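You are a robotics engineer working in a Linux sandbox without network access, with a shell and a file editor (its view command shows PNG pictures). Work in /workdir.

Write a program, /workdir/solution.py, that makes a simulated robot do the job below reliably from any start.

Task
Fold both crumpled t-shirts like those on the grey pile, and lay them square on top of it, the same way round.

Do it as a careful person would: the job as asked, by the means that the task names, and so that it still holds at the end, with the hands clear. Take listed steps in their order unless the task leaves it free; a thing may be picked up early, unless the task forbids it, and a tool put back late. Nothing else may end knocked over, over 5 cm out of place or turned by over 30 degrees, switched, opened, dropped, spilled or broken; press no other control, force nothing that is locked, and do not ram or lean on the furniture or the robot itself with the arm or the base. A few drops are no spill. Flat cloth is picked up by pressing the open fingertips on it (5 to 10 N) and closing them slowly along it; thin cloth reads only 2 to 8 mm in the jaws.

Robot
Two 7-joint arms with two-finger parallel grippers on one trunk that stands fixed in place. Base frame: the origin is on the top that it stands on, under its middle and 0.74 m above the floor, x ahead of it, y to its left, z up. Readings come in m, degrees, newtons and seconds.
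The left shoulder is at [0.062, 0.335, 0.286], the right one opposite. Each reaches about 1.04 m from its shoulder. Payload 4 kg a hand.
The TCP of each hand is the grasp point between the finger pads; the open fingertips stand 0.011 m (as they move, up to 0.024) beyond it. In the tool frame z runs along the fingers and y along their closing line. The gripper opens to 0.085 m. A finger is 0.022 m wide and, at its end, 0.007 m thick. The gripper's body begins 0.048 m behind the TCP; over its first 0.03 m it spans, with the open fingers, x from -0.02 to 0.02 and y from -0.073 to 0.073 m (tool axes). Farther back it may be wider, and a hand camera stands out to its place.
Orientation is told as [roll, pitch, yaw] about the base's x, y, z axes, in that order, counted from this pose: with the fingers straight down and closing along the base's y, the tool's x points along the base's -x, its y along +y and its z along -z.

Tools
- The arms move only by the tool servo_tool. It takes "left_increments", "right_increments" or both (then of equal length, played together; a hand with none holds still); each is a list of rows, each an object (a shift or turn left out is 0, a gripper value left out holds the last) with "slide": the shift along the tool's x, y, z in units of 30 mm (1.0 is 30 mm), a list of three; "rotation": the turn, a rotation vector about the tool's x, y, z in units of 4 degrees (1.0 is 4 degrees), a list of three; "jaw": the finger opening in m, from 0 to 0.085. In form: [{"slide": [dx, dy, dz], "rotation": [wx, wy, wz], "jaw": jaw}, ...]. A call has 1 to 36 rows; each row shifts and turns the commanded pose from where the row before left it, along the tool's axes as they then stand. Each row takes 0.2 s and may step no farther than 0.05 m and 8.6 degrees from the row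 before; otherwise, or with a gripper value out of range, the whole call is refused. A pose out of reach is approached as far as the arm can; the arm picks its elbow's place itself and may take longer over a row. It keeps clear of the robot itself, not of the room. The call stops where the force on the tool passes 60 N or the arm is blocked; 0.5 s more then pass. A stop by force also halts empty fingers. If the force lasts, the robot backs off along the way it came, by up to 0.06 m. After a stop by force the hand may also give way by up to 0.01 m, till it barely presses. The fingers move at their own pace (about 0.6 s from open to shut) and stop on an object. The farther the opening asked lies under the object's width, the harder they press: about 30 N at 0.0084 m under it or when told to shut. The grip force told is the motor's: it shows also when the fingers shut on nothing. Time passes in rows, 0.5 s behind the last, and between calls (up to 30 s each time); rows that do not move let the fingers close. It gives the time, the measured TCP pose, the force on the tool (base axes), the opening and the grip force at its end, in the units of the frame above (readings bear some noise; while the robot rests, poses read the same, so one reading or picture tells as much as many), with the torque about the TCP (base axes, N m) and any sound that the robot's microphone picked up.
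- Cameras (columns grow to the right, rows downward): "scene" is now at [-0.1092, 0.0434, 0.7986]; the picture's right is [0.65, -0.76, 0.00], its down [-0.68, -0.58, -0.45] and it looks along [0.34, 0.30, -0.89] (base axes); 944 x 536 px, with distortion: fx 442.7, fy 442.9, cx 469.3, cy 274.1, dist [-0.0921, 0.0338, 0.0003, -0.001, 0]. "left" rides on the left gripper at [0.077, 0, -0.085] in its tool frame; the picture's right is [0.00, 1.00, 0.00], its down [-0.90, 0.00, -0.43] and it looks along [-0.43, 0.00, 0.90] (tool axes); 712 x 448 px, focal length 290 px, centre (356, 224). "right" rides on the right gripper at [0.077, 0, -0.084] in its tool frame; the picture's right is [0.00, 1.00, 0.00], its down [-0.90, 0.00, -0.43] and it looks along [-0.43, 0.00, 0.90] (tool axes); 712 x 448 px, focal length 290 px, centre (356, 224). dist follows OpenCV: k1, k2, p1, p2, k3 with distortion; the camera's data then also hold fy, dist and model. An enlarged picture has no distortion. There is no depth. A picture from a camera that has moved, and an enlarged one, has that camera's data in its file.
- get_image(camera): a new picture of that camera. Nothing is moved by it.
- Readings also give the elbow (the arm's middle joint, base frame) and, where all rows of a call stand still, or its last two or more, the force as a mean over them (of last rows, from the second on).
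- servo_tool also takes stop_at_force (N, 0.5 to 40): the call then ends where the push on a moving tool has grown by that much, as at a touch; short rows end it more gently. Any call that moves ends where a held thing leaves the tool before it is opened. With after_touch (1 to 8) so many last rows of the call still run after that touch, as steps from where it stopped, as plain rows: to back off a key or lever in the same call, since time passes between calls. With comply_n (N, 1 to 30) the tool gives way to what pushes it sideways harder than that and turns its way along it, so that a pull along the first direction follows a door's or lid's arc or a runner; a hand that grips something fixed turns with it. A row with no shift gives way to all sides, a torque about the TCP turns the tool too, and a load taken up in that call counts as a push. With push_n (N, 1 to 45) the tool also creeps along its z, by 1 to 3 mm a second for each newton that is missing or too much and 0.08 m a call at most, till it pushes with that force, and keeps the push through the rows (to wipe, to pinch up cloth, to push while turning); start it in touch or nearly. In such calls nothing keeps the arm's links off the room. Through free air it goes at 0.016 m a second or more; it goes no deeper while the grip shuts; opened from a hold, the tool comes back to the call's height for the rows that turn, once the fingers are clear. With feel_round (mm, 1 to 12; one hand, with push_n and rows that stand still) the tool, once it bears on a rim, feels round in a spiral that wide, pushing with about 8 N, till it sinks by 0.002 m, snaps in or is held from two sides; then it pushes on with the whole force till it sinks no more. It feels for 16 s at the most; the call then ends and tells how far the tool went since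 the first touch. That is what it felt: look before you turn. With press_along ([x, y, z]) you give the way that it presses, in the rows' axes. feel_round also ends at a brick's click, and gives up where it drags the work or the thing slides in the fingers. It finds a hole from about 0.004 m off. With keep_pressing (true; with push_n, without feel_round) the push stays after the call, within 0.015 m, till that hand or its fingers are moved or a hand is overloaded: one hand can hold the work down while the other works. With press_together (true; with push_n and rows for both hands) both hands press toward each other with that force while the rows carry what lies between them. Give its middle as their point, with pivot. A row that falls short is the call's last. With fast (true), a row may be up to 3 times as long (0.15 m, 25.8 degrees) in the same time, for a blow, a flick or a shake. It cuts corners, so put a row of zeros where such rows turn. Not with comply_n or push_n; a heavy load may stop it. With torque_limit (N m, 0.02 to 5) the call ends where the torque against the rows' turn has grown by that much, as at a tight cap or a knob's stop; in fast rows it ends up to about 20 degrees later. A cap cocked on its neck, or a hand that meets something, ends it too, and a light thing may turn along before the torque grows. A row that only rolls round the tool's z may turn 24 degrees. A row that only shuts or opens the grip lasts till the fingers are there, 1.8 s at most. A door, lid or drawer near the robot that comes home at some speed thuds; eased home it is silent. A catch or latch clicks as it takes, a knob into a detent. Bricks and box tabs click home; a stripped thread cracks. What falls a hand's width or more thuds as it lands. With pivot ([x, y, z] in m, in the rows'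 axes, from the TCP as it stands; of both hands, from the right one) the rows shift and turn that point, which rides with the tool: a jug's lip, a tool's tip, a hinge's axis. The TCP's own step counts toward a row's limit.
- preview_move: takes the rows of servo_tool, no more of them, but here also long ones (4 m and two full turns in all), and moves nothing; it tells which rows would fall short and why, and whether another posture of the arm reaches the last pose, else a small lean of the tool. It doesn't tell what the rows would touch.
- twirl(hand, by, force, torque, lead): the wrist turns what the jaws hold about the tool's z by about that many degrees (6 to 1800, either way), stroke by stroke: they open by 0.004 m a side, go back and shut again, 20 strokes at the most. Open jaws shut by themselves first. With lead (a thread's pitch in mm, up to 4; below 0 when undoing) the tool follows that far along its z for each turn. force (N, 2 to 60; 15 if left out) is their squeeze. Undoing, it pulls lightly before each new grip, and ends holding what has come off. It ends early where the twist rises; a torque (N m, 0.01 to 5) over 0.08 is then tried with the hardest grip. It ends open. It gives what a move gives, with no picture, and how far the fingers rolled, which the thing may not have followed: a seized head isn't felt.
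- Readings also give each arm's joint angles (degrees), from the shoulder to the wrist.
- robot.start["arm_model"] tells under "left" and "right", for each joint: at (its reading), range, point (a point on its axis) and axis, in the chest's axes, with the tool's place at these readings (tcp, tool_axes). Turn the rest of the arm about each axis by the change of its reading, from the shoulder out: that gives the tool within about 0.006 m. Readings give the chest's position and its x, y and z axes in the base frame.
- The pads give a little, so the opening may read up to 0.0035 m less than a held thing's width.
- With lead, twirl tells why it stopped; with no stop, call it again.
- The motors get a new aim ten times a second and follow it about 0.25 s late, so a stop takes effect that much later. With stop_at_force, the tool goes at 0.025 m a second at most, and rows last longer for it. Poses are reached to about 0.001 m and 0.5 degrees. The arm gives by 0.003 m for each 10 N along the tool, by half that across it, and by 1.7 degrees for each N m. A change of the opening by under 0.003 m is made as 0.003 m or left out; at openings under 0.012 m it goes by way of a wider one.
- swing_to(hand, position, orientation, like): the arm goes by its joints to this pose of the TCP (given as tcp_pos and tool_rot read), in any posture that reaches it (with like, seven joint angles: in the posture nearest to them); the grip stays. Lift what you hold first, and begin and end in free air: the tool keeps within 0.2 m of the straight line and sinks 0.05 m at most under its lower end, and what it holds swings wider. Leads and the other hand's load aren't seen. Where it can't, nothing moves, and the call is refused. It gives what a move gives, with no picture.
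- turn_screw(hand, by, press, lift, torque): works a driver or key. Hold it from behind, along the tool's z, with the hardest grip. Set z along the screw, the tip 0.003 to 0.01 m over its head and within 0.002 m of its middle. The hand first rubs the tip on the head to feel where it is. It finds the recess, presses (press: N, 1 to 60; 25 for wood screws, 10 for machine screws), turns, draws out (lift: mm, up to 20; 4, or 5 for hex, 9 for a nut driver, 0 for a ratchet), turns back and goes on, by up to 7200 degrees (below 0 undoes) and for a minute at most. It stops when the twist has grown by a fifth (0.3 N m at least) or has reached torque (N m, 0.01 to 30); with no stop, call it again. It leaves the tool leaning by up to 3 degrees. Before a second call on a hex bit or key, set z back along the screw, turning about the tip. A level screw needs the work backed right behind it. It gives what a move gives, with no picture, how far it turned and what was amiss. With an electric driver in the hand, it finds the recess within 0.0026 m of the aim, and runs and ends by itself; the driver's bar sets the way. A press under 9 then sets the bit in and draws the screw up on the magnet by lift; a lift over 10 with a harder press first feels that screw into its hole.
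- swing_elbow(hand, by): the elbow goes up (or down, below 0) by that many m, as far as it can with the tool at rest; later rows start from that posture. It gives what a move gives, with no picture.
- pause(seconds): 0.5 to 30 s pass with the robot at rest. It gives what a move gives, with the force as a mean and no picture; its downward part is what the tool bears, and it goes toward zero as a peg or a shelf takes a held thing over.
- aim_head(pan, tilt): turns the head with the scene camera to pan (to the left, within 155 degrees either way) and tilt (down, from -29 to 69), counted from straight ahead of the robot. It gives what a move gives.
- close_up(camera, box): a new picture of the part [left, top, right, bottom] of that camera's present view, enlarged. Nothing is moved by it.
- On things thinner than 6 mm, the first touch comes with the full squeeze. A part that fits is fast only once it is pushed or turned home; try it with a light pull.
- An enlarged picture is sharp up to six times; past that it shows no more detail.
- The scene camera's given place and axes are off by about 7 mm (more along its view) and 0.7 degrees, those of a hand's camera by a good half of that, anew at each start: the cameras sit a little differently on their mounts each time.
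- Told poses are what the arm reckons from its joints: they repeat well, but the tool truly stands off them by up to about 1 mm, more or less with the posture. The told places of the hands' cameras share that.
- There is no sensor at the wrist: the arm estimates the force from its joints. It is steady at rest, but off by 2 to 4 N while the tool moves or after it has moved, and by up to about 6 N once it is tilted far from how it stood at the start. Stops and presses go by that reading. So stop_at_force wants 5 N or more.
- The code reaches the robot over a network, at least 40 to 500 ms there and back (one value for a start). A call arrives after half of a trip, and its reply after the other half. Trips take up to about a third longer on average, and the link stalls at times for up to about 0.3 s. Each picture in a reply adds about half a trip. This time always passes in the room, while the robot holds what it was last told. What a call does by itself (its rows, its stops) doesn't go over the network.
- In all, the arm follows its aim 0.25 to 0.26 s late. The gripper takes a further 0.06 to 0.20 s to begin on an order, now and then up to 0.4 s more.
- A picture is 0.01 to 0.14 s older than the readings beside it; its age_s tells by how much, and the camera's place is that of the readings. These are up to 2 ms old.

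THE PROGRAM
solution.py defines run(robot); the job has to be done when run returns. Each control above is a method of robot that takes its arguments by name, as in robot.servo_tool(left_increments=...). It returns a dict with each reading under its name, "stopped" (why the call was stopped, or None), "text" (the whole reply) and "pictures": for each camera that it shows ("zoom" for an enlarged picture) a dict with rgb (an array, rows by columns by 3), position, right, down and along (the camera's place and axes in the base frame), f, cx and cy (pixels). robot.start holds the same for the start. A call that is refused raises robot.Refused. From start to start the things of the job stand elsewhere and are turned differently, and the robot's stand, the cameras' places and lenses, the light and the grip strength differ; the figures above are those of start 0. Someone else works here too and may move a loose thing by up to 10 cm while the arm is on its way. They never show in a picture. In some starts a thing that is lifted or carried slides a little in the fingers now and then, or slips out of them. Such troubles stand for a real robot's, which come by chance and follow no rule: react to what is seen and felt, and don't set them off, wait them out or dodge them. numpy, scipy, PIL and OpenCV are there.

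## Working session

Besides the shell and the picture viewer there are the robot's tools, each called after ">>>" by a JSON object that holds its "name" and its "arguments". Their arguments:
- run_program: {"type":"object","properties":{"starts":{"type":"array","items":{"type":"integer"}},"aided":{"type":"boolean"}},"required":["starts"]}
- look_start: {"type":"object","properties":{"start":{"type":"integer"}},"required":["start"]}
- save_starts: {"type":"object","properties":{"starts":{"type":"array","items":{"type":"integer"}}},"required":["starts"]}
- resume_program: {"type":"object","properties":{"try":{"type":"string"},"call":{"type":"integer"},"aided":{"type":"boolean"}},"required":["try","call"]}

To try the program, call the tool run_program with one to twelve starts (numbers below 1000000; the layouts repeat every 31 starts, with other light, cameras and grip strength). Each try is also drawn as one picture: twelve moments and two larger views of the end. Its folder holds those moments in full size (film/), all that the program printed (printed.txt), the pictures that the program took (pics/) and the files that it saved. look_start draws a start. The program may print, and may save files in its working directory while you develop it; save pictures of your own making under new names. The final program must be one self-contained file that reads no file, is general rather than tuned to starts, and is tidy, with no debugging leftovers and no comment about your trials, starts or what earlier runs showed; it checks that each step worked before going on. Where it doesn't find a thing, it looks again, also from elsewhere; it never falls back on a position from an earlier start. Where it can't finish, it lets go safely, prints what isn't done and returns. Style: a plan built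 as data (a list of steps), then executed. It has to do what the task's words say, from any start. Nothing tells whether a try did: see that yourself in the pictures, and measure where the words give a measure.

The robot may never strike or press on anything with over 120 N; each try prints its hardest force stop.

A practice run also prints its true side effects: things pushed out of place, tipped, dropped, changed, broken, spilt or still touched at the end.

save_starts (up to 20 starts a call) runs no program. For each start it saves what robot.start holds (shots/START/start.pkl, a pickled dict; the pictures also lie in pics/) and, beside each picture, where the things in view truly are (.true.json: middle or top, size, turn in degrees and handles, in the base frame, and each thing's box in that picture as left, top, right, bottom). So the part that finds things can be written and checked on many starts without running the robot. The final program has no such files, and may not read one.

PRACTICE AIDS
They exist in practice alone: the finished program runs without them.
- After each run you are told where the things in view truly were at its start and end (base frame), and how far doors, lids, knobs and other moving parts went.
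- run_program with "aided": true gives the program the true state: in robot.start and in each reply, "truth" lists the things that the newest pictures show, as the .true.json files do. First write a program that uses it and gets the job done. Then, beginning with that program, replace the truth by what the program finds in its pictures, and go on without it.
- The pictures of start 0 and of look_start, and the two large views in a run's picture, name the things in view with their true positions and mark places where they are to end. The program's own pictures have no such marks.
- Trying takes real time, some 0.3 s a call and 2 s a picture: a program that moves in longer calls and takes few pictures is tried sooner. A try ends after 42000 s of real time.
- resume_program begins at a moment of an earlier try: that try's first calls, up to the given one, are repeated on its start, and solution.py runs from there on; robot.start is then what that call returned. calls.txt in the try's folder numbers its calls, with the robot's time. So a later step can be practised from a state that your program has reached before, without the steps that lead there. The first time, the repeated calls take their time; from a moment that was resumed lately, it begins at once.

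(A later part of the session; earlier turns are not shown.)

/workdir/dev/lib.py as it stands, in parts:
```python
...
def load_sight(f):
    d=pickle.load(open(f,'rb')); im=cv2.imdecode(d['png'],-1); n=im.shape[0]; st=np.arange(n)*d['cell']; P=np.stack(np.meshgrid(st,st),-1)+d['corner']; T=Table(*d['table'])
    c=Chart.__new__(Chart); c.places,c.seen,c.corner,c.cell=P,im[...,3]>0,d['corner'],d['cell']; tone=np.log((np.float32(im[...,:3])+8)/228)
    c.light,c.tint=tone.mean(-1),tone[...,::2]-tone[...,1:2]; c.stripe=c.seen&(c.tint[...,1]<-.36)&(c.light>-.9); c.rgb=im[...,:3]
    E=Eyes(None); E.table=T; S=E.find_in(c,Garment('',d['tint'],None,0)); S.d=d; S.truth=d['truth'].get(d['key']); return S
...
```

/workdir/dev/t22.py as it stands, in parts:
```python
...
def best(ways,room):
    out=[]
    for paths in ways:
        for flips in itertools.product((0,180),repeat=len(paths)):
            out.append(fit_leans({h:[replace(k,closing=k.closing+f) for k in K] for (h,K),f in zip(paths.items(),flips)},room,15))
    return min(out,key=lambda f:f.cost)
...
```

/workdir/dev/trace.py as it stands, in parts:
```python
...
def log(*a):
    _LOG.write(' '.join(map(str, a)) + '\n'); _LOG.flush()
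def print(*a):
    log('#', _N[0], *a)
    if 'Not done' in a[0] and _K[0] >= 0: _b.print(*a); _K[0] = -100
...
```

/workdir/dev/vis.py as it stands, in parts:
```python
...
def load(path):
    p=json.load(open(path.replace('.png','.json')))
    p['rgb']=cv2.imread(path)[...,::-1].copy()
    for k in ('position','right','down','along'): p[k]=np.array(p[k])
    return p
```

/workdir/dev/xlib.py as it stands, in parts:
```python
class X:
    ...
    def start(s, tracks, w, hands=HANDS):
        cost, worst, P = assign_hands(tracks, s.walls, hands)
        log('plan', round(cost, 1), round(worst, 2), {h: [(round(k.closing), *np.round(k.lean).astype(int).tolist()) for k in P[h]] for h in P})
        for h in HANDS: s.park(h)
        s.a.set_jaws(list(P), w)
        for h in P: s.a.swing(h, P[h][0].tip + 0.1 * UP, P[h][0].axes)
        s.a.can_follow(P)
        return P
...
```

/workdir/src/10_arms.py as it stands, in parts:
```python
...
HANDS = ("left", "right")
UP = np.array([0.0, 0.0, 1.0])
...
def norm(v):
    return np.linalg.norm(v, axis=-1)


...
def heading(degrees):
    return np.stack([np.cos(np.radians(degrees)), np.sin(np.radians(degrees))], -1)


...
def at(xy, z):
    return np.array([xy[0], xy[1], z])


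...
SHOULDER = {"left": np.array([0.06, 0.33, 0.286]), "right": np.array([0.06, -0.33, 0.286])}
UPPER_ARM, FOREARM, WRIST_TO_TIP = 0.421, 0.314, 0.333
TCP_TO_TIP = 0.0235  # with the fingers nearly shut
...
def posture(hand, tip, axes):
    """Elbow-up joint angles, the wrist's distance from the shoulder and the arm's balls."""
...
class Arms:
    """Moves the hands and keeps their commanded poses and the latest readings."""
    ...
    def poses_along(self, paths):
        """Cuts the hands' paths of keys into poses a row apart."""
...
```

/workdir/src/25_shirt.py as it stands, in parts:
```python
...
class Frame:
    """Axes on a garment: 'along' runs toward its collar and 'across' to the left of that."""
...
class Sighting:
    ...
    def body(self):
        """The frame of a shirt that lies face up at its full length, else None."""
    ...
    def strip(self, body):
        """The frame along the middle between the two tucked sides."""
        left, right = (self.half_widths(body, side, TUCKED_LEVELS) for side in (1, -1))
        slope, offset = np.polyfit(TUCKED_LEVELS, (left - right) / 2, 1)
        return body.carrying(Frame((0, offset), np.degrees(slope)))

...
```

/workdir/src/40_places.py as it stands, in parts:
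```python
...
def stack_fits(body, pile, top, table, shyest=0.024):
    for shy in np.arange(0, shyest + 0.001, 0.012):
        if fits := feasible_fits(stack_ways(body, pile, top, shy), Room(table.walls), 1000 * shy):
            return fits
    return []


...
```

```bash
cd /workdir && export OMP_NUM_THREADS=1 && cat > dev/t40.py <<'E'
exec(open('/workdir/dev/lib.py').read())
import re
AM=pickle.load(open('/workdir/shots/0/start.pkl','rb'))['arm_model']
def fk(h,q):
    M=AM[h]; R=np.eye(3); t=np.array([0,0,.2859]); P=[];A=[]
    for ax,pt,a0,a in zip(np.array(M['axis']),np.array(M['point']),M['at'],q):
        P.append(R@pt+t); A.append(R@ax); r=Rotation.from_rotvec(ax*np.radians(a-a0)).as_matrix(); t=t+R@(pt-r@pt); R=R@r
    return R@M['tcp']+t,R@np.array(M['tool_axes']).T,np.array(P),np.array(A)
def track(h,q,poses,w=np.ones(7)):
    q=np.array(q,float)
    for tip,axes,_ in poses:
        for _ in range(3):
            p,R,P,A=fk(h,q); J=np.vstack([np.cross(A,p-P).T,A.T]); e=np.r_[tip-TCP_TO_TIP*axes[:,2]-p,Rotation.from_matrix(axes@R.T).as_rotvec()]
            q=q+np.degrees(w*(np.linalg.pinv(J*w)@e))
        yield q
def elbow(h,q): s=1 if h=='left' else -1; return SHOULDER[h]+UPPER_ARM*at(heading(-s*q[0])*np.sin(np.radians(q[1])),np.cos(np.radians(q[1])))
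def pq(l): return [(np.array(p.split(),float),np.array(q.split(),float)) for p,q in re.findall(r'[lr]\d+: \[([^\]]*)\] F\[[^\]]*\] w\S+ q\[([^\]]*)\]',l)]
if __name__=='__main__':
 for d in [f for g in sys.argv[1:] for f in sorted(glob.glob('/workdir/runs/'+g))]:
    L=open(d+'/log.txt').read(); fs=sorted(glob.glob(d+'/s*.pkl'))
    for m in list(re.finditer(r'^# (\d+) r\d+ stack (\[\(.*)',L,re.M))[:3]:
        n=int(m[1]); Ss=[load_sight(g) for g in [g for g in fs if int(g[-8:-4])<=n][-2:]]; S=Ss[0]; B=S.body()
        G=Ss[1].d['truth'].get('top',Ss[1].d['truth']['fol']); P=Frame(np.array(G['centre'][:2]),G['yaw']+90)
        f=stack_fits(S.strip(B),P,.04 if Ss[1].d['key']=='fol' else .065,S.table)[0]
        ls=L[m.end():].split('\n'); i=next(i for i,l in enumerate(ls) if ' l14:' in l); a,b=pq(ls[i]),pq(ls[i+1])
        A=Arms.__new__(Arms); A.aim={h:(k[1].tip+.025*UP,k[1].axes) for h,k in f.paths.items()}; poses=A.poses_along({h:k[2:] for h,k in f.paths.items()})
        for j,h in enumerate(HANDS):
            Q=np.array(list(track(h,a[j][1],poses[h]))); k=norm(np.array([p[0] for p in poses[h]])-b[j][0]).argmin()
            print(d[-4:],n,h,k,b[j][1].astype(int),Q[k].round().astype(int),posture(h,*poses[h][k][:2])[0].round().astype(int),'max y %.2f'%max(elbow(h,q)[1] for q in Q),'%.2f'%max(posture(h,*p[:2])[2][11,1] for p in poses[h]))
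E
python3 dev/t40.py 041_start123 041_start45 041_start63; grep -h -i "swing_e" runs/0*/log.txt | head -5 | cut -c1-250
```

```text
t123 143 left 35 [ 72 -16  70 127  -6  82  84] [ 52  -8  58 127 -10  84  97] [-11  -2   0 125 -14  85 104] max y 0.41 0.37
t123 143 right 35 [  58   15  -13  103  -17   40 -146] [  58   15  -13  104  -17   39 -149] [  69   14    0  104  -22   40 -144] max y -0.16 -0.12
t123 302 left 21 [ 81 -24  61 120 -18  84  50] [ 59 -13  50 119 -25  90  63] [ -2  -6   0 118 -29  97  76] max y 0.45 0.37
t123 302 right 21 [  43    6  -14   98  -24   63 -119] [  41    6  -13   98  -25   65 -115] [  53    5    0   98  -26   65 -114] max y -0.17 -0.13
t123 557 left 24 [ 74 -22  60 118 -14  92  60] [ 64 -17  56 118 -16  95  69] [ -7  -6   0 117 -21 101  88] max y 0.51 0.38
t123 557 right 24 [  50    8  -14   96  -21   59 -134] [  50    8  -14   96  -21   59 -134] [  62    7    0   97  -23   59 -132] max y -0.17 -0.13
rt45 204 left 35 [-27   5  40 110 -12  91 -21] [-26   5  42 110 -12  91 -19] [-64   5   0 109 -10  90 -24] max y 0.43 0.50
rt45 204 right 35 [ 64  42 -16  54  -6  62  19] [ 64  42 -14  54  -9  62  20] [ 70  41   0  54 -21  63  26] max y -0.03 -0.02
rt45 322 left 35 [-25   3  41 107 -12  96 -22] [-24   3  44 107 -11  96 -21] [-65   3   0 106 -11  95 -24] max y 0.42 0.49
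rt45 322 right 35 [ 67  41 -12  51  -7  66  18] [ 67  41 -10  50 -11  66  19] [ 71  41   0  51 -19  67  23] max y -0.03 -0.02
rt63 175 left 35 [-19  41  18  58 -28 106 -14] [-20  41  18  58 -27 106 -12] [-28  41   0  57 -18 103 -19] max y 0.42 0.46
rt63 175 right 35 [ 57  52 -10  38  10  58 -18] [ 58  51  -9  39   8  57 -18] [ 61  51   0  39  -1  57 -14] max y -0.05 -0.04
rt63 296 left 35 [-21  38  18  57 -30 107 -13] [-21  39  18  56 -31 108 -12] [-29  39   0  55 -22 105 -18] max y 0.43 0.46
rt63 296 right 35 [ 56  50 -12  38   8  58 -16] [ 56  50 -10  38   6  58 -17] [ 59  49   0  38  -4  58 -13] max y -0.06 -0.05
```

```bash
cd /workdir && export OMP_NUM_THREADS=1 && cat > dev/t41.py <<'E'
__name__='x'
exec(open('/workdir/dev/t40.py').read())
for d in [f for g in sys.argv[1:] for f in sorted(glob.glob('/workdir/runs/'+g))]:
    fs=sorted(glob.glob(d+'/s*.pkl'))
    if not fs: continue
    N,O=pickle.load(open(fs[-1],'rb'))['table']; best={}; mv=''
    for l in open(d+'/log.txt'):
        if m:=re.match(r'# \d+ r\d+ (\w+) \[',l): mv=m[1]
        for h,q in re.findall(r'([lr])\d+: \[[^\]]*\] F\[[^\]]*\] w\S+ q\[([^\]]*)\]',l):
            e=elbow({'l':'left','r':'right'}[h],np.array(q.split(),float))
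            for k in(1,2,3): best[k]=max(best.get(k,(-9,)),(round(float(e[:2]@N[k]-O[k]),3),h,mv[:4]+l[:11]))
    o=[(k,*b) for k,b in best.items() if b[0]>-.05]
    if o: print(d[-12:],O.round(2),o)
E
python3 dev/t41.py '03[1-9]*' '04*'; grep -l "something outside" runs/*/log.txt; python3 - <<'E'
import cv2,glob,numpy as np
fs=sorted(glob.glob('/workdir/runs/041_start123/pics/*scene.png'))[:5]+sorted(glob.glob('/workdir/runs/038_start58/pics/*scene.png'))[:5]; print(fs)
ims=[cv2.imread(fs[i]) for i in (1,4,6,9)]
cv2.imwrite('/workdir/dev/a.png',cv2.resize(np.vstack([np.hstack(ims[:2]),np.hstack(ims[2:])]),None,fx=.8,fy=.8))
E
```

```text
/035_start32 [0.36 1.01 0.41 0.54] [(2, -0.016, 'l', 'slee[501] swing')]
038_start107 [0.52 1.2  0.28 0.4 ] [(3, -0.04, 'r', 'haul[574] servo')]
/040_start99 [0.37 1.   0.42 0.6 ] [(3, -0.016, 'r', 'haul[44] servo_')]
041_start123 [0.47 0.44 0.32 1.16] [(1, 0.068, 'l', 'stac[154] servo')]
041_start130 [0.37 1.   0.42 0.6 ] [(3, -0.019, 'r', 'haul[44] servo_')]
runs/009_start23/log.txt
runs/009_start54/log.txt
runs/024_start15/log.txt
runs/035_start32/log.txt
runs/041_start123/log.txt
['/workdir/runs/041_start123/pics/000_scene.png', '/workdir/runs/041_start123/pics/002_scene.png', '/workdir/runs/041_start123/pics/004_scene.png', '/workdir/runs/041_start123/pics/006_scene.png', '/workdir/runs/041_start123/pics/008_scene.png', '/workdir/runs/038_start58/pics/000_scene.png', '/workdir/runs/038_start58/pics/002_scene.png', '/workdir/runs/038_start58/pics/004_scene.png', '/workdir/runs/038_start58/pics/006_scene.png', '/workdir/runs/038_start58/pics/008_scene.png']
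```

View /workdir/dev/a.png

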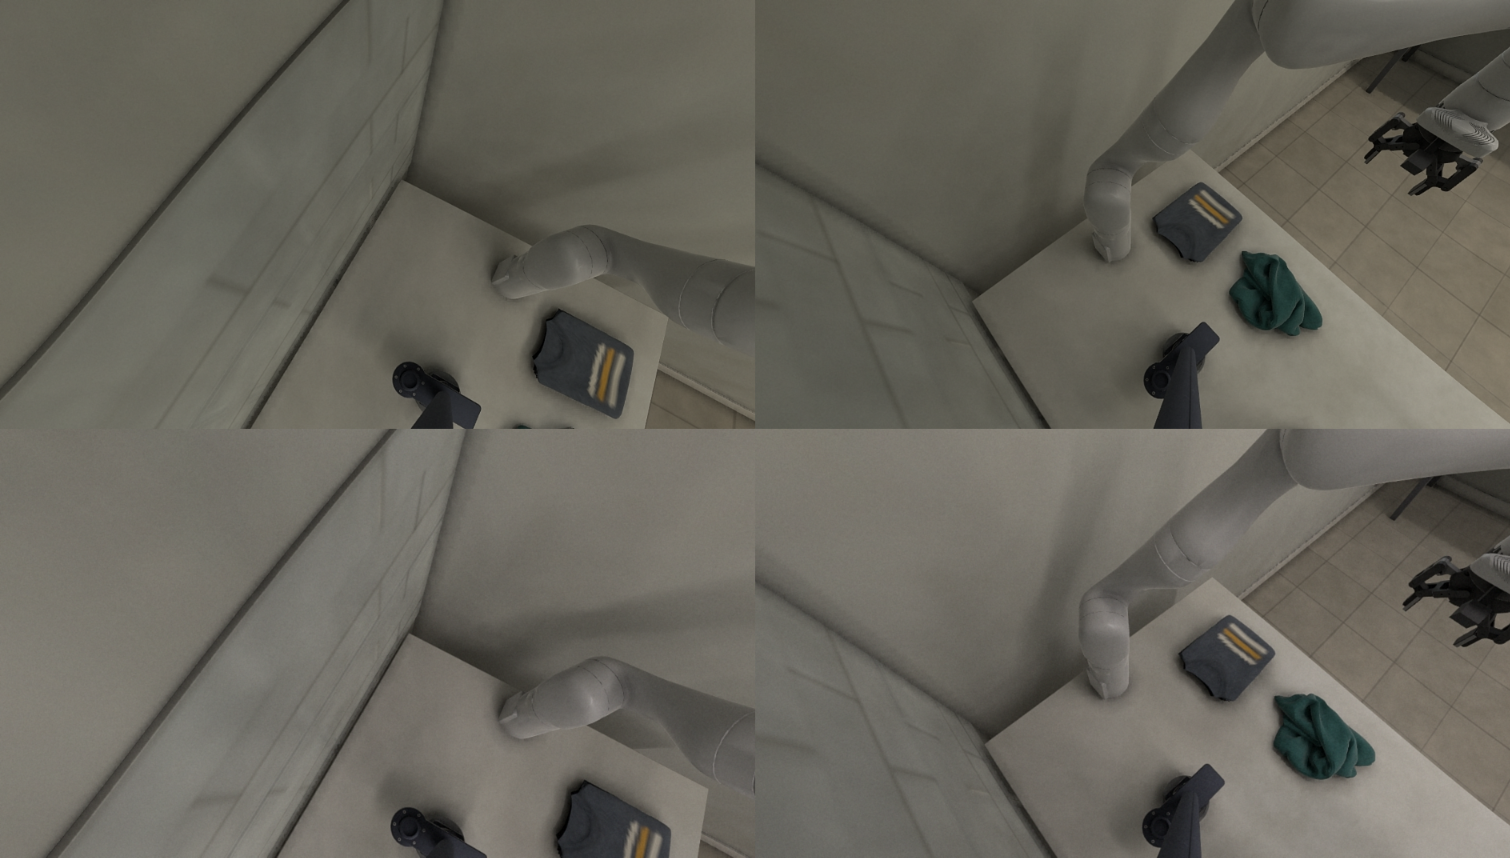

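```bash
cd /workdir && wc -l src/*.py && cat src/10_arms.py
```

```text
  433 src/10_arms.py
  190 src/20_sight.py
  238 src/25_shirt.py
  146 src/30_moves.py
  153 src/35_eyes.py
  218 src/40_places.py
  434 src/50_job.py
 1812 total
import itertools
from dataclasses import dataclass, field, replace

import cv2
import numpy as np
from scipy import ndimage
from scipy.spatial import cKDTree
from scipy.spatial.transform import Rotation

HANDS = ("left", "right")
UP = np.array([0.0, 0.0, 1.0])


class Setback(Exception):
    """A step did not work out; the things have to be looked at again."""


def other(hand):
    return HANDS[1 - HANDS.index(hand)]


def norm(v):
    return np.linalg.norm(v, axis=-1)


def unit(v):
    return np.asarray(v, float) / (norm(v)[..., None] + 1e-12)


def heading(degrees):
    return np.stack([np.cos(np.radians(degrees)), np.sin(np.radians(degrees))], -1)


def bearing(v):
    v = np.asarray(v)
    return np.degrees(np.arctan2(v[..., 1], v[..., 0]))


def wrap(degrees, period=360.0):
    return (degrees + period / 2) % period - period / 2


def left_of(v):
    return np.stack([-v[..., 1], v[..., 0]], -1)


def at(xy, z):
    return np.array([xy[0], xy[1], z])


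def excess(x):
    return np.maximum(x, 0.0)


def grid(low, high, step):
    return np.stack(np.meshgrid(*map(np.arange, low, high, (step, step))), -1).reshape(-1, 2)


def first(item):
    return item[0]


# ------------------------------------------------------------------ arm geometry

FINGERS_DOWN = np.diag([-1.0, 1.0, -1.0])
SHOULDER = {"left": np.array([0.06, 0.33, 0.286]), "right": np.array([0.06, -0.33, 0.286])}
UPPER_ARM, FOREARM, WRIST_TO_TIP = 0.421, 0.314, 0.333
TCP_TO_TIP = 0.0235  # with the fingers nearly shut

# Balls that wrap the hand (tool axes, from the fingertips), the arm and the head's post.
HAND_BALLS = np.array([[0, 0, -0.015, 0.022], [0, -0.035, -0.08, 0.036], [0, 0.035, -0.08, 0.036],
                       [0.077, 0, -0.11, 0.022], [0, 0, -0.12, 0.045], [0.02, 0, -0.19, 0.063],
                       [0, 0, -0.265, 0.05], [0, 0, -0.333, 0.055]])
ARM_RADII = np.r_[HAND_BALLS[:, 3], 0.05, 0.05, 0.055, 0.075, 0.055, 0.05, 0.05, 0.07, 0.05, 0.05]
POST_BALLS = np.array([[0, 0, 0.03, 0.048], [0.03, 0, 0.1, 0.045], [-0.03, 0, 0.1, 0.05]]
                      + [[0.005 - 0.2 * z, 0, z, 0.035] for z in np.arange(0.17, 0.8, 0.07)]
                      + [[-0.12, 0, 0.82, 0.08]])
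STAND_BALLS = np.array([[*SHOULDER[hand][:2], z, 0.05] for hand in HANDS for z in (0.02, 0.085, 0.15, 0.215, 0.28)])


def tool_axes(closing, lean):
    """Tool axes for a closing line's bearing and the wrist's lean (a level vector, degrees)."""
    lean = np.asarray(lean, float)
    line = heading(np.broadcast_to(closing, lean.shape[:-1]))
    upright = np.zeros(lean.shape[:-1] + (3, 3))
    upright[..., :2, 0], upright[..., :2, 1], upright[..., 2, 2] = left_of(line), line, -1
    turn = np.concatenate([left_of(lean), np.zeros_like(lean[..., :1])], -1).reshape(-1, 3)
    return Rotation.from_rotvec(turn, degrees=True).as_matrix().reshape(upright.shape) @ upright


def posture(hand, tip, axes):
    """Elbow-up joint angles, the wrist's distance from the shoulder and the arm's balls."""
    shoulder = SHOULDER[hand]
    wrist = tip - WRIST_TO_TIP * axes[..., 2]
    span = wrist - shoulder
    reach, out = norm(span), unit(span * [1, 1, 0])
    bend = np.arccos(np.clip((reach ** 2 - UPPER_ARM ** 2 - FOREARM ** 2)
                             / (2 * UPPER_ARM * FOREARM), -0.99, 0.99))
    pitch = (np.arctan2(norm(span[..., :2]), span[..., 2])
             - np.arctan2(FOREARM * np.sin(bend), UPPER_ARM + FOREARM * np.cos(bend)))

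    def pitched(angle):
        return out * np.sin(angle)[..., None] + UP * np.cos(angle)[..., None]

    elbow = shoulder + UPPER_ARM * pitched(pitch)
    forearm = np.stack([pitched(pitch + bend + np.pi / 2), np.cross(UP, out), pitched(pitch + bend)], -2)
    m = forearm @ (axes * [-1, -1, 1])
    twist = np.arctan2(m[..., 1, 2], m[..., 0, 2])
    roll = np.arctan2(m[..., 1, 0] - m[..., 0, 1], m[..., 0, 0] + m[..., 1, 1]) - twist
    sign = 1 if hand == "left" else -1
    joints = np.degrees(np.stack([-sign * np.arctan2(out[..., 1], out[..., 0]), pitch, 0 * pitch, bend,
                                  sign * twist, np.arccos(np.clip(m[..., 2, 2], -1, 1)), sign * roll], -1))
    links = ([wrist + (elbow - wrist) * t for t in (0.25, 0.5, 0.75, 1)]
             + [elbow + (shoulder - elbow) * t for t in (0.25, 0.5, 0.75, 1)]
             + [0 * elbow + at(shoulder, z) for z in (0.16, 0.05)])
    balls = np.concatenate([tip[..., None, :] + HAND_BALLS[:, :3] @ np.swapaxes(axes, -1, -2),
                            np.stack(links, -2)], -2)
    return wrap(joints), reach, balls


def parked_pose(hand):
    """A pose out of the way, ahead of the shoulder."""
    return at(SHOULDER[hand][:2] + (0.44, 0), 0.3), tool_axes(-90, np.zeros(2))


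def parked_balls(hand):
    return np.c_[posture(hand, *parked_pose(hand))[2], ARM_RADII]


def gaps(balls, radii, others, other_radii):
    """For each ball, its clearance from the nearest of the others."""
    square = ((balls ** 2).sum(-1)[..., :, None] + (others ** 2).sum(-1)[..., None, :]
              - 2 * balls @ np.swapaxes(others, -1, -2))
    return (np.sqrt(excess(square)) - other_radii).min(-1) - radii


@dataclass
class Room:
    """What the arms keep clear of: walls as (outward normal, offset), and balls."""
    walls: list = field(default_factory=list)
    balls: np.ndarray = field(default_factory=lambda: np.zeros((0, 4)))

    def plus(self, balls):
        return Room(self.walls, np.vstack([self.balls, balls]))


def strain(hand, tip, axes, room):
    """How near a pose comes to the arm's limits (0 at ease, 1 at the limit), with its posture."""
    joints, reach, balls = posture(hand, tip, axes)
    fixed = np.vstack([POST_BALLS, STAND_BALLS, room.balls])
    limits = np.stack([(reach - 0.69) / 0.038, (0.285 - reach) / 0.03, (np.abs(joints[..., 0]) - 150) / 20,
                       -joints[..., 1] / 22, (np.abs(joints[..., 4]) - 60) / 60, (joints[..., 5] - 104) / 12,
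                       (0.24 - norm(balls[..., 7, :2] - SHOULDER[hand][:2])) / 0.07,
                       (0.07 - balls[..., 3, 2]) / 0.025], -1)
    parts = [limits, (0.03 - gaps(balls[..., :13, :], ARM_RADII[:13], fixed[:, :3], fixed[:, 3])) / 0.03]
    parts += [(0.05 - (offset - balls[..., :13, :2] @ outward - ARM_RADII[:13])) / 0.04
              for outward, offset in room.walls]
    return excess(np.concatenate(parts, -1)), joints, balls


@dataclass
class Key:
    """A place that the fingertips pass on their way."""
    tip: np.ndarray
    closing: float             # bearing of the line along which the fingers close
    level: float = 0.0         # how much it matters that both fingertips are at one height
    speed: float = 0.2         # of the move that leads here
    lean: np.ndarray = field(default_factory=lambda: np.zeros(2))
    firm: float = 0.0          # how much it matters that the lean stays as given
    arch: float = 0.0          # if given, by how much the hand is to lean away from the other

    @property
    def axes(self):
        return tool_axes(self.closing, self.lean)

    def moved(self, shift, **changes):
        return replace(self, tip=self.tip + shift, **changes)

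    def for_open_fingers(self):
        """The key that brings the lowest corner of the wide open fingertips to this one's height."""
        return self.moved(np.abs(self.axes[2]) @ (0.011, 0.046, -0.0125) * UP)


@dataclass
class Fit:
    """Paths of the hands with their cost and their worst strain."""
    cost: float
    worst: float
    paths: dict

    @property
    def feasible(self):
        return self.worst <= 1


def with_midpoints(values, axis=0):
    values = np.moveaxis(np.asarray(values, float), axis, 0)
    dense = np.repeat(values, 2, 0)
    return np.moveaxis((dense[:-1] + dense[1:]) / 2, 0, axis)


def fit_leans(paths, room, rounds=12, guess=None):
    """Leans the hands along their paths so that the arms reach and stay apart; the guess is an earlier fit."""
    hands = list(paths)
    if len(hands) == 1:
        room = room.plus(parked_balls(other(hands[0])))
    tips, closing, wanted, level, firm, arch = (
        np.array([[getattr(key, name) for key in paths[h]] for h in hands], float)
        for name in ("tip", "closing", "lean", "level", "firm", "arch"))
    steps = norm(np.diff(tips, axis=1))[..., None]

    def residuals(leans):
        dense = with_midpoints(leans, 2)
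        strains, arms, rolls = [], [], []
        for i, hand in enumerate(hands):
            axes = tool_axes(with_midpoints(closing[i]), dense[:, i])
            near, joints, balls = strain(hand, with_midpoints(tips[i]) + 0 * axes[..., 0], axes, room)
            strains += [near, excess(norm(dense[:, i]) - 50)[..., None] / 20]
            arms.append(balls)
            rolls.append(np.abs(np.unwrap(joints[0, :, 6], period=360)).max())
        if len(hands) == 2:
            strains.append(excess(0.033 - gaps(arms[0], ARM_RADII, arms[1], ARM_RADII)) / 0.027)
        strains = np.concatenate(strains, -1)
        parts = [strains, (leans - wanted) * (1 / 50 + firm[..., None] / 3),
                 (leans * heading(closing)).sum(-1) * level / 5, np.diff(leans, axis=2) / (3 + 200 * steps)]
        parts.append(((leans * unit(tips - tips[::-1])[..., :2]).sum(-1) - arch) * (arch > 0) / 13)
        return np.hstack([p.reshape(len(leans), -1) for p in parts]), strains[0].max(), np.array(rolls)

    out = tips[..., :2] - np.array([SHOULDER[h][:2] for h in hands])[:, None]
    leans = wanted + unit(out) * (np.clip((0.45 - norm(out)) * 100, -30, 30) * (firm == 0))[..., None]
    if guess:
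        leans = np.array([[key.lean for key in guess.paths[h]] for h in hands])
    probes = np.vstack([np.zeros(leans.size), 0.2 * np.eye(leans.size)]).reshape((-1,) + leans.shape)
    for _ in range(rounds):
        r = residuals(leans + probes)[0]
        step = -np.linalg.lstsq((r[1:] - r[0]).T / 0.2, r[0], rcond=None)[0].reshape(leans.shape)
        tries = np.array([leans + np.clip(step, -20, 20) * s for s in (0, 0.1, 0.4, 1)])
        costs = (residuals(tries)[0] ** 2).sum(1)
        leans = tries[costs.argmin()]
        if costs.min() > 0.98 * costs[0]:
            break
    r, worst, rolls = residuals(leans[None])
    rolled = excess(rolls - 130) / 38
    fitted = {h: [replace(key, lean=lean) for key, lean in zip(paths[h], leans[i])] for i, h in enumerate(hands)}
    worst = max(worst, rolled.max())
    return Fit((r ** 2).sum() + (2 * rolled ** 2 + rolls / 1000 + 1000 * excess(rolled - 1)).sum()
               + 100 * excess(worst - 1) * (rounds > 0), worst, fitted)


def feasible_fits(ways, room, extra_cost=0.0):
    """Those ways (hand: keys) to make a move that the arms can follow, each hand its easier way round."""
    fits = []
    for paths in ways:
        flipped = [{hand: [replace(key, closing=key.closing + flip) for key in keys]
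                    for (hand, keys), flip in zip(paths.items(), flips)}
                   for flips in itertools.product((0, 180), repeat=len(paths))]
        fit = None
        for rounds in (2, 10):
            option = min(flipped, key=lambda option: fit_leans(option, room, 0, fit).cost)
            fit = fit_leans(option, room, rounds, fit)
        if fit.feasible:
            fits.append(replace(fit, cost=fit.cost + extra_cost))
    return sorted(fits, key=lambda fit: fit.cost)


def easiest(options, room, count=40):
    """The feasible fits of the cheapest options (cost, ways), the easiest first."""
    fits = []
    for cost, ways in sorted(options, key=first)[:count]:
        if cost == np.inf or len(fits) >= 3 and cost > fits[0].cost:
            break
        fits = sorted(fits + feasible_fits(ways, room, cost), key=lambda fit: fit.cost)
    return fits


# ------------------------------------------------------------------ moving

ROW_SECONDS, ROW_DEGREES, ROWS_PER_CALL = 0.2, 8.0, 36
THINNEST_GRIP, THICKEST_GRIP, LET_GO, WIDE_OPEN = 0.0007, 0.02, 0.026, 0.085


class Arms:
    """Moves the hands and keeps their commanded poses and the latest readings."""

    def __init__(self, robot):
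        self.robot = robot
        self.readings = dict(robot.start)
        self.aim = {hand: self.measured(hand) for hand in HANDS}

    def call(self, control, **arguments):
        try:
            reply = getattr(self.robot, control)(**arguments)
        except self.robot.Refused as refusal:
            raise Setback(f"the robot refused a move: {refusal}") from refusal
        self.readings.update(reply)
        return reply

    def measured(self, hand):
        axes = Rotation.from_euler("xyz", self.readings[hand + "_tool_rot"], degrees=True).as_matrix()
        axes = axes @ FINGERS_DOWN
        return self.readings[hand + "_tcp_pos"] + TCP_TO_TIP * axes[:, 2], axes

    def tip(self, hand):
        return self.aim[hand][0]

    def opening(self, hand):
        return self.readings[hand + "_width"]

    def holds(self, hand):
        return THINNEST_GRIP < self.opening(hand) < THICKEST_GRIP

    def key(self, hand):
        """The hand's commanded pose as a key."""
        tip, axes = self.aim[hand]
        lean = -unit(axes[:2, 2]) * np.degrees(np.arccos(min(-axes[2, 2], 1)))
        upright = tool_axes(90, lean).T @ axes
        return Key(tip, bearing(FINGERS_DOWN @ upright[:, 1]), lean=lean, firm=1)

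    @staticmethod
    def rows(start, poses):
        """Rows of increments that lead from a pose through poses (fingertip, axes, opening or None)."""
        (tip, axes), rows = start, []
        for next_tip, next_axes, jaw in poses:
            shift = next_tip - tip - TCP_TO_TIP * (next_axes[:, 2] - axes[:, 2])
            turn = Rotation.from_matrix(axes.T @ next_axes).as_rotvec(degrees=True)
            rows.append({"slide": (axes.T @ shift / 0.03).tolist(), "rotation": (turn / 4).tolist()})
            if jaw is not None:
                rows[-1]["jaw"] = float(jaw)
            tip, axes = next_tip, next_axes
        return rows

    def play(self, poses, **options):
        """Plays one pose a row for each hand given; raises Setback where the arms fall short."""
        for row in range(0, len(next(iter(poses.values()))), ROWS_PER_CALL):
            part = {h: p[row:row + ROWS_PER_CALL] for h, p in poses.items()}
            reply = self.call("servo_tool", **options,
                              **{h + "_increments": self.rows(self.aim[h], p) for h, p in part.items()})
            if reply["stopped"] or "out of reach" in reply["text"]:
                self.aim.update({h: self.measured(h) for h in part})
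                raise Setback(reply["stopped"] or "a pose was out of reach")
            self.aim.update({h: p[-1][:2] for h, p in part.items()})

    def poses_along(self, paths):
        """Cuts the hands' paths of keys into poses a row apart."""
        poses = {hand: [(*self.aim[hand], None)] for hand in paths}
        for keys in zip(*paths.values()):
            legs, count = {}, 1
            for hand, key in zip(paths, keys):
                tip, axes, _ = poses[hand][-1]
                turn = Rotation.from_matrix(axes.T @ key.axes).as_rotvec()
                legs[hand] = tip, axes, key.tip - tip, turn
                length = norm(key.tip - tip) + TCP_TO_TIP * norm(turn)
                count = max(count, length / (key.speed * ROW_SECONDS), np.degrees(norm(turn)) / ROW_DEGREES)
            for hand, (tip, axes, shift, turn) in legs.items():
                poses[hand] += [(tip + shift * t, axes @ Rotation.from_rotvec(turn * t).as_matrix(), None)
                                for t in np.linspace(0, 1, int(np.ceil(count)) + 1)[1:]]
        return {hand: p[1:] for hand, p in poses.items()}

    def follow(self, paths, **options):
        self.play(self.poses_along(paths), **options)

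    def can_follow(self, paths):
        rows = {h + "_increments": self.rows(self.aim[h], [(k.tip, k.axes, None) for k in keys])
                for h, keys in paths.items()}
        return "fall short" not in self.call("preview_move", **rows)["text"]

    def swing(self, hand, tip, axes):
        """Takes an empty hand through free air to a pose, elbow up; tells whether it got there."""
        orientation = Rotation.from_matrix(axes @ FINGERS_DOWN).as_euler("xyz", degrees=True)
        try:
            reply = self.call("swing_to", hand=hand, position=(tip - TCP_TO_TIP * axes[:, 2]).tolist(),
                              orientation=orientation.tolist(), like=posture(hand, tip, axes)[0].tolist())
        except Setback:
            return False
        arrived = not reply["stopped"] and norm(self.measured(hand)[0] - tip) < 0.004
        self.aim[hand] = (tip, axes) if arrived else self.measured(hand)
        return arrived

    def raise_elbow(self, hand):
        """Brings back an elbow that has drifted sideways on a long way."""
        if abs(self.readings[hand + "_joint angles"][2]) > 30:
            self.swing(hand, *self.aim[hand])

    def set_jaws(self, hands, opening):
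        if any(abs(self.opening(hand) - opening) > 0.003 for hand in hands):
            self.play({hand: [(*self.aim[hand], opening)] for hand in hands})

    def park(self, hand):
        """Takes a hand out of the way, after the other one where that blocks it."""
        def parked(hand):
            tip, axes = parked_pose(hand)
            return norm(self.tip(hand) - tip) < 0.005 or self.swing(hand, tip, axes)

        return parked(hand) or parked(other(hand)) and parked(hand)

    def go_to_start(self, fits, opening):
        """Takes the hands to the start of the first fit that the robot can follow; gives its paths."""
        for fit in fits[:4]:
            for hand in HANDS:
                self.park(hand)
            self.set_jaws(fit.paths, opening)
            starts = [(hand, keys[0].tip, keys[0].axes) for hand, keys in fit.paths.items()]
            blocked = [start for start in starts if not self.swing(*start)]
            if all(self.swing(*start) for start in blocked) and self.can_follow(fit.paths):
                return fit.paths
        raise Setback("the arms find no way to make the move")

    def touch_down(self, hand, depth):
        """Lowers a hand till it meets something."""
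        try:
            self.follow({hand: [self.key(hand).moved(-depth * UP, speed=0.012)]}, stop_at_force=5)
        except Setback:
            return
        raise Setback("the fingers met nothing")

    def pinch(self, keys, opening):
        """Presses the open fingertips on the cloth and closes them slowly along it; tells whether all hold it."""
        self.follow({hand: [key.moved(0.03 * UP)] for hand, key in keys.items()})
        rows = [(0.015, 1), (0.006, 1), (0, 1), (0.0002, 1), (0.0004, 0.75), (0.0006, 0.5), (0.0008, 0.3),
                (0.001, 0), (0.0012, 0), (0.0014, 0), (0.0016, 0), (0.004, 0), (0.012, 0), (0.025, 0)]
        self.play({hand: [(key.tip + UP * (rise + 0.011 * abs(key.axes[2, 0])), key.axes, opening * share)
                          for rise, share in rows] for hand, key in keys.items()})
        return all(self.holds(hand) for hand in keys)

    def release(self, keys, cloth, sweep=0.012):
        """Opens the fingers a little and draws them along their closing line, away from the cloth's middle."""
        rows = [(0.0003, 0), (0.0006, 0), (0.001, 0), (0.0015, 0.3), (0.002, 0.6), (0.015, 1), (0.05, 1)]
        poses = {}
        for hand, key in keys.items():
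            line = heading(key.closing)
            away = line * np.copysign(sweep, line @ (key.tip[:2] - cloth))
            poses[hand] = [(key.tip + at(away * share, rise), key.axes, LET_GO) for rise, share in rows]
        self.play(poses)
```

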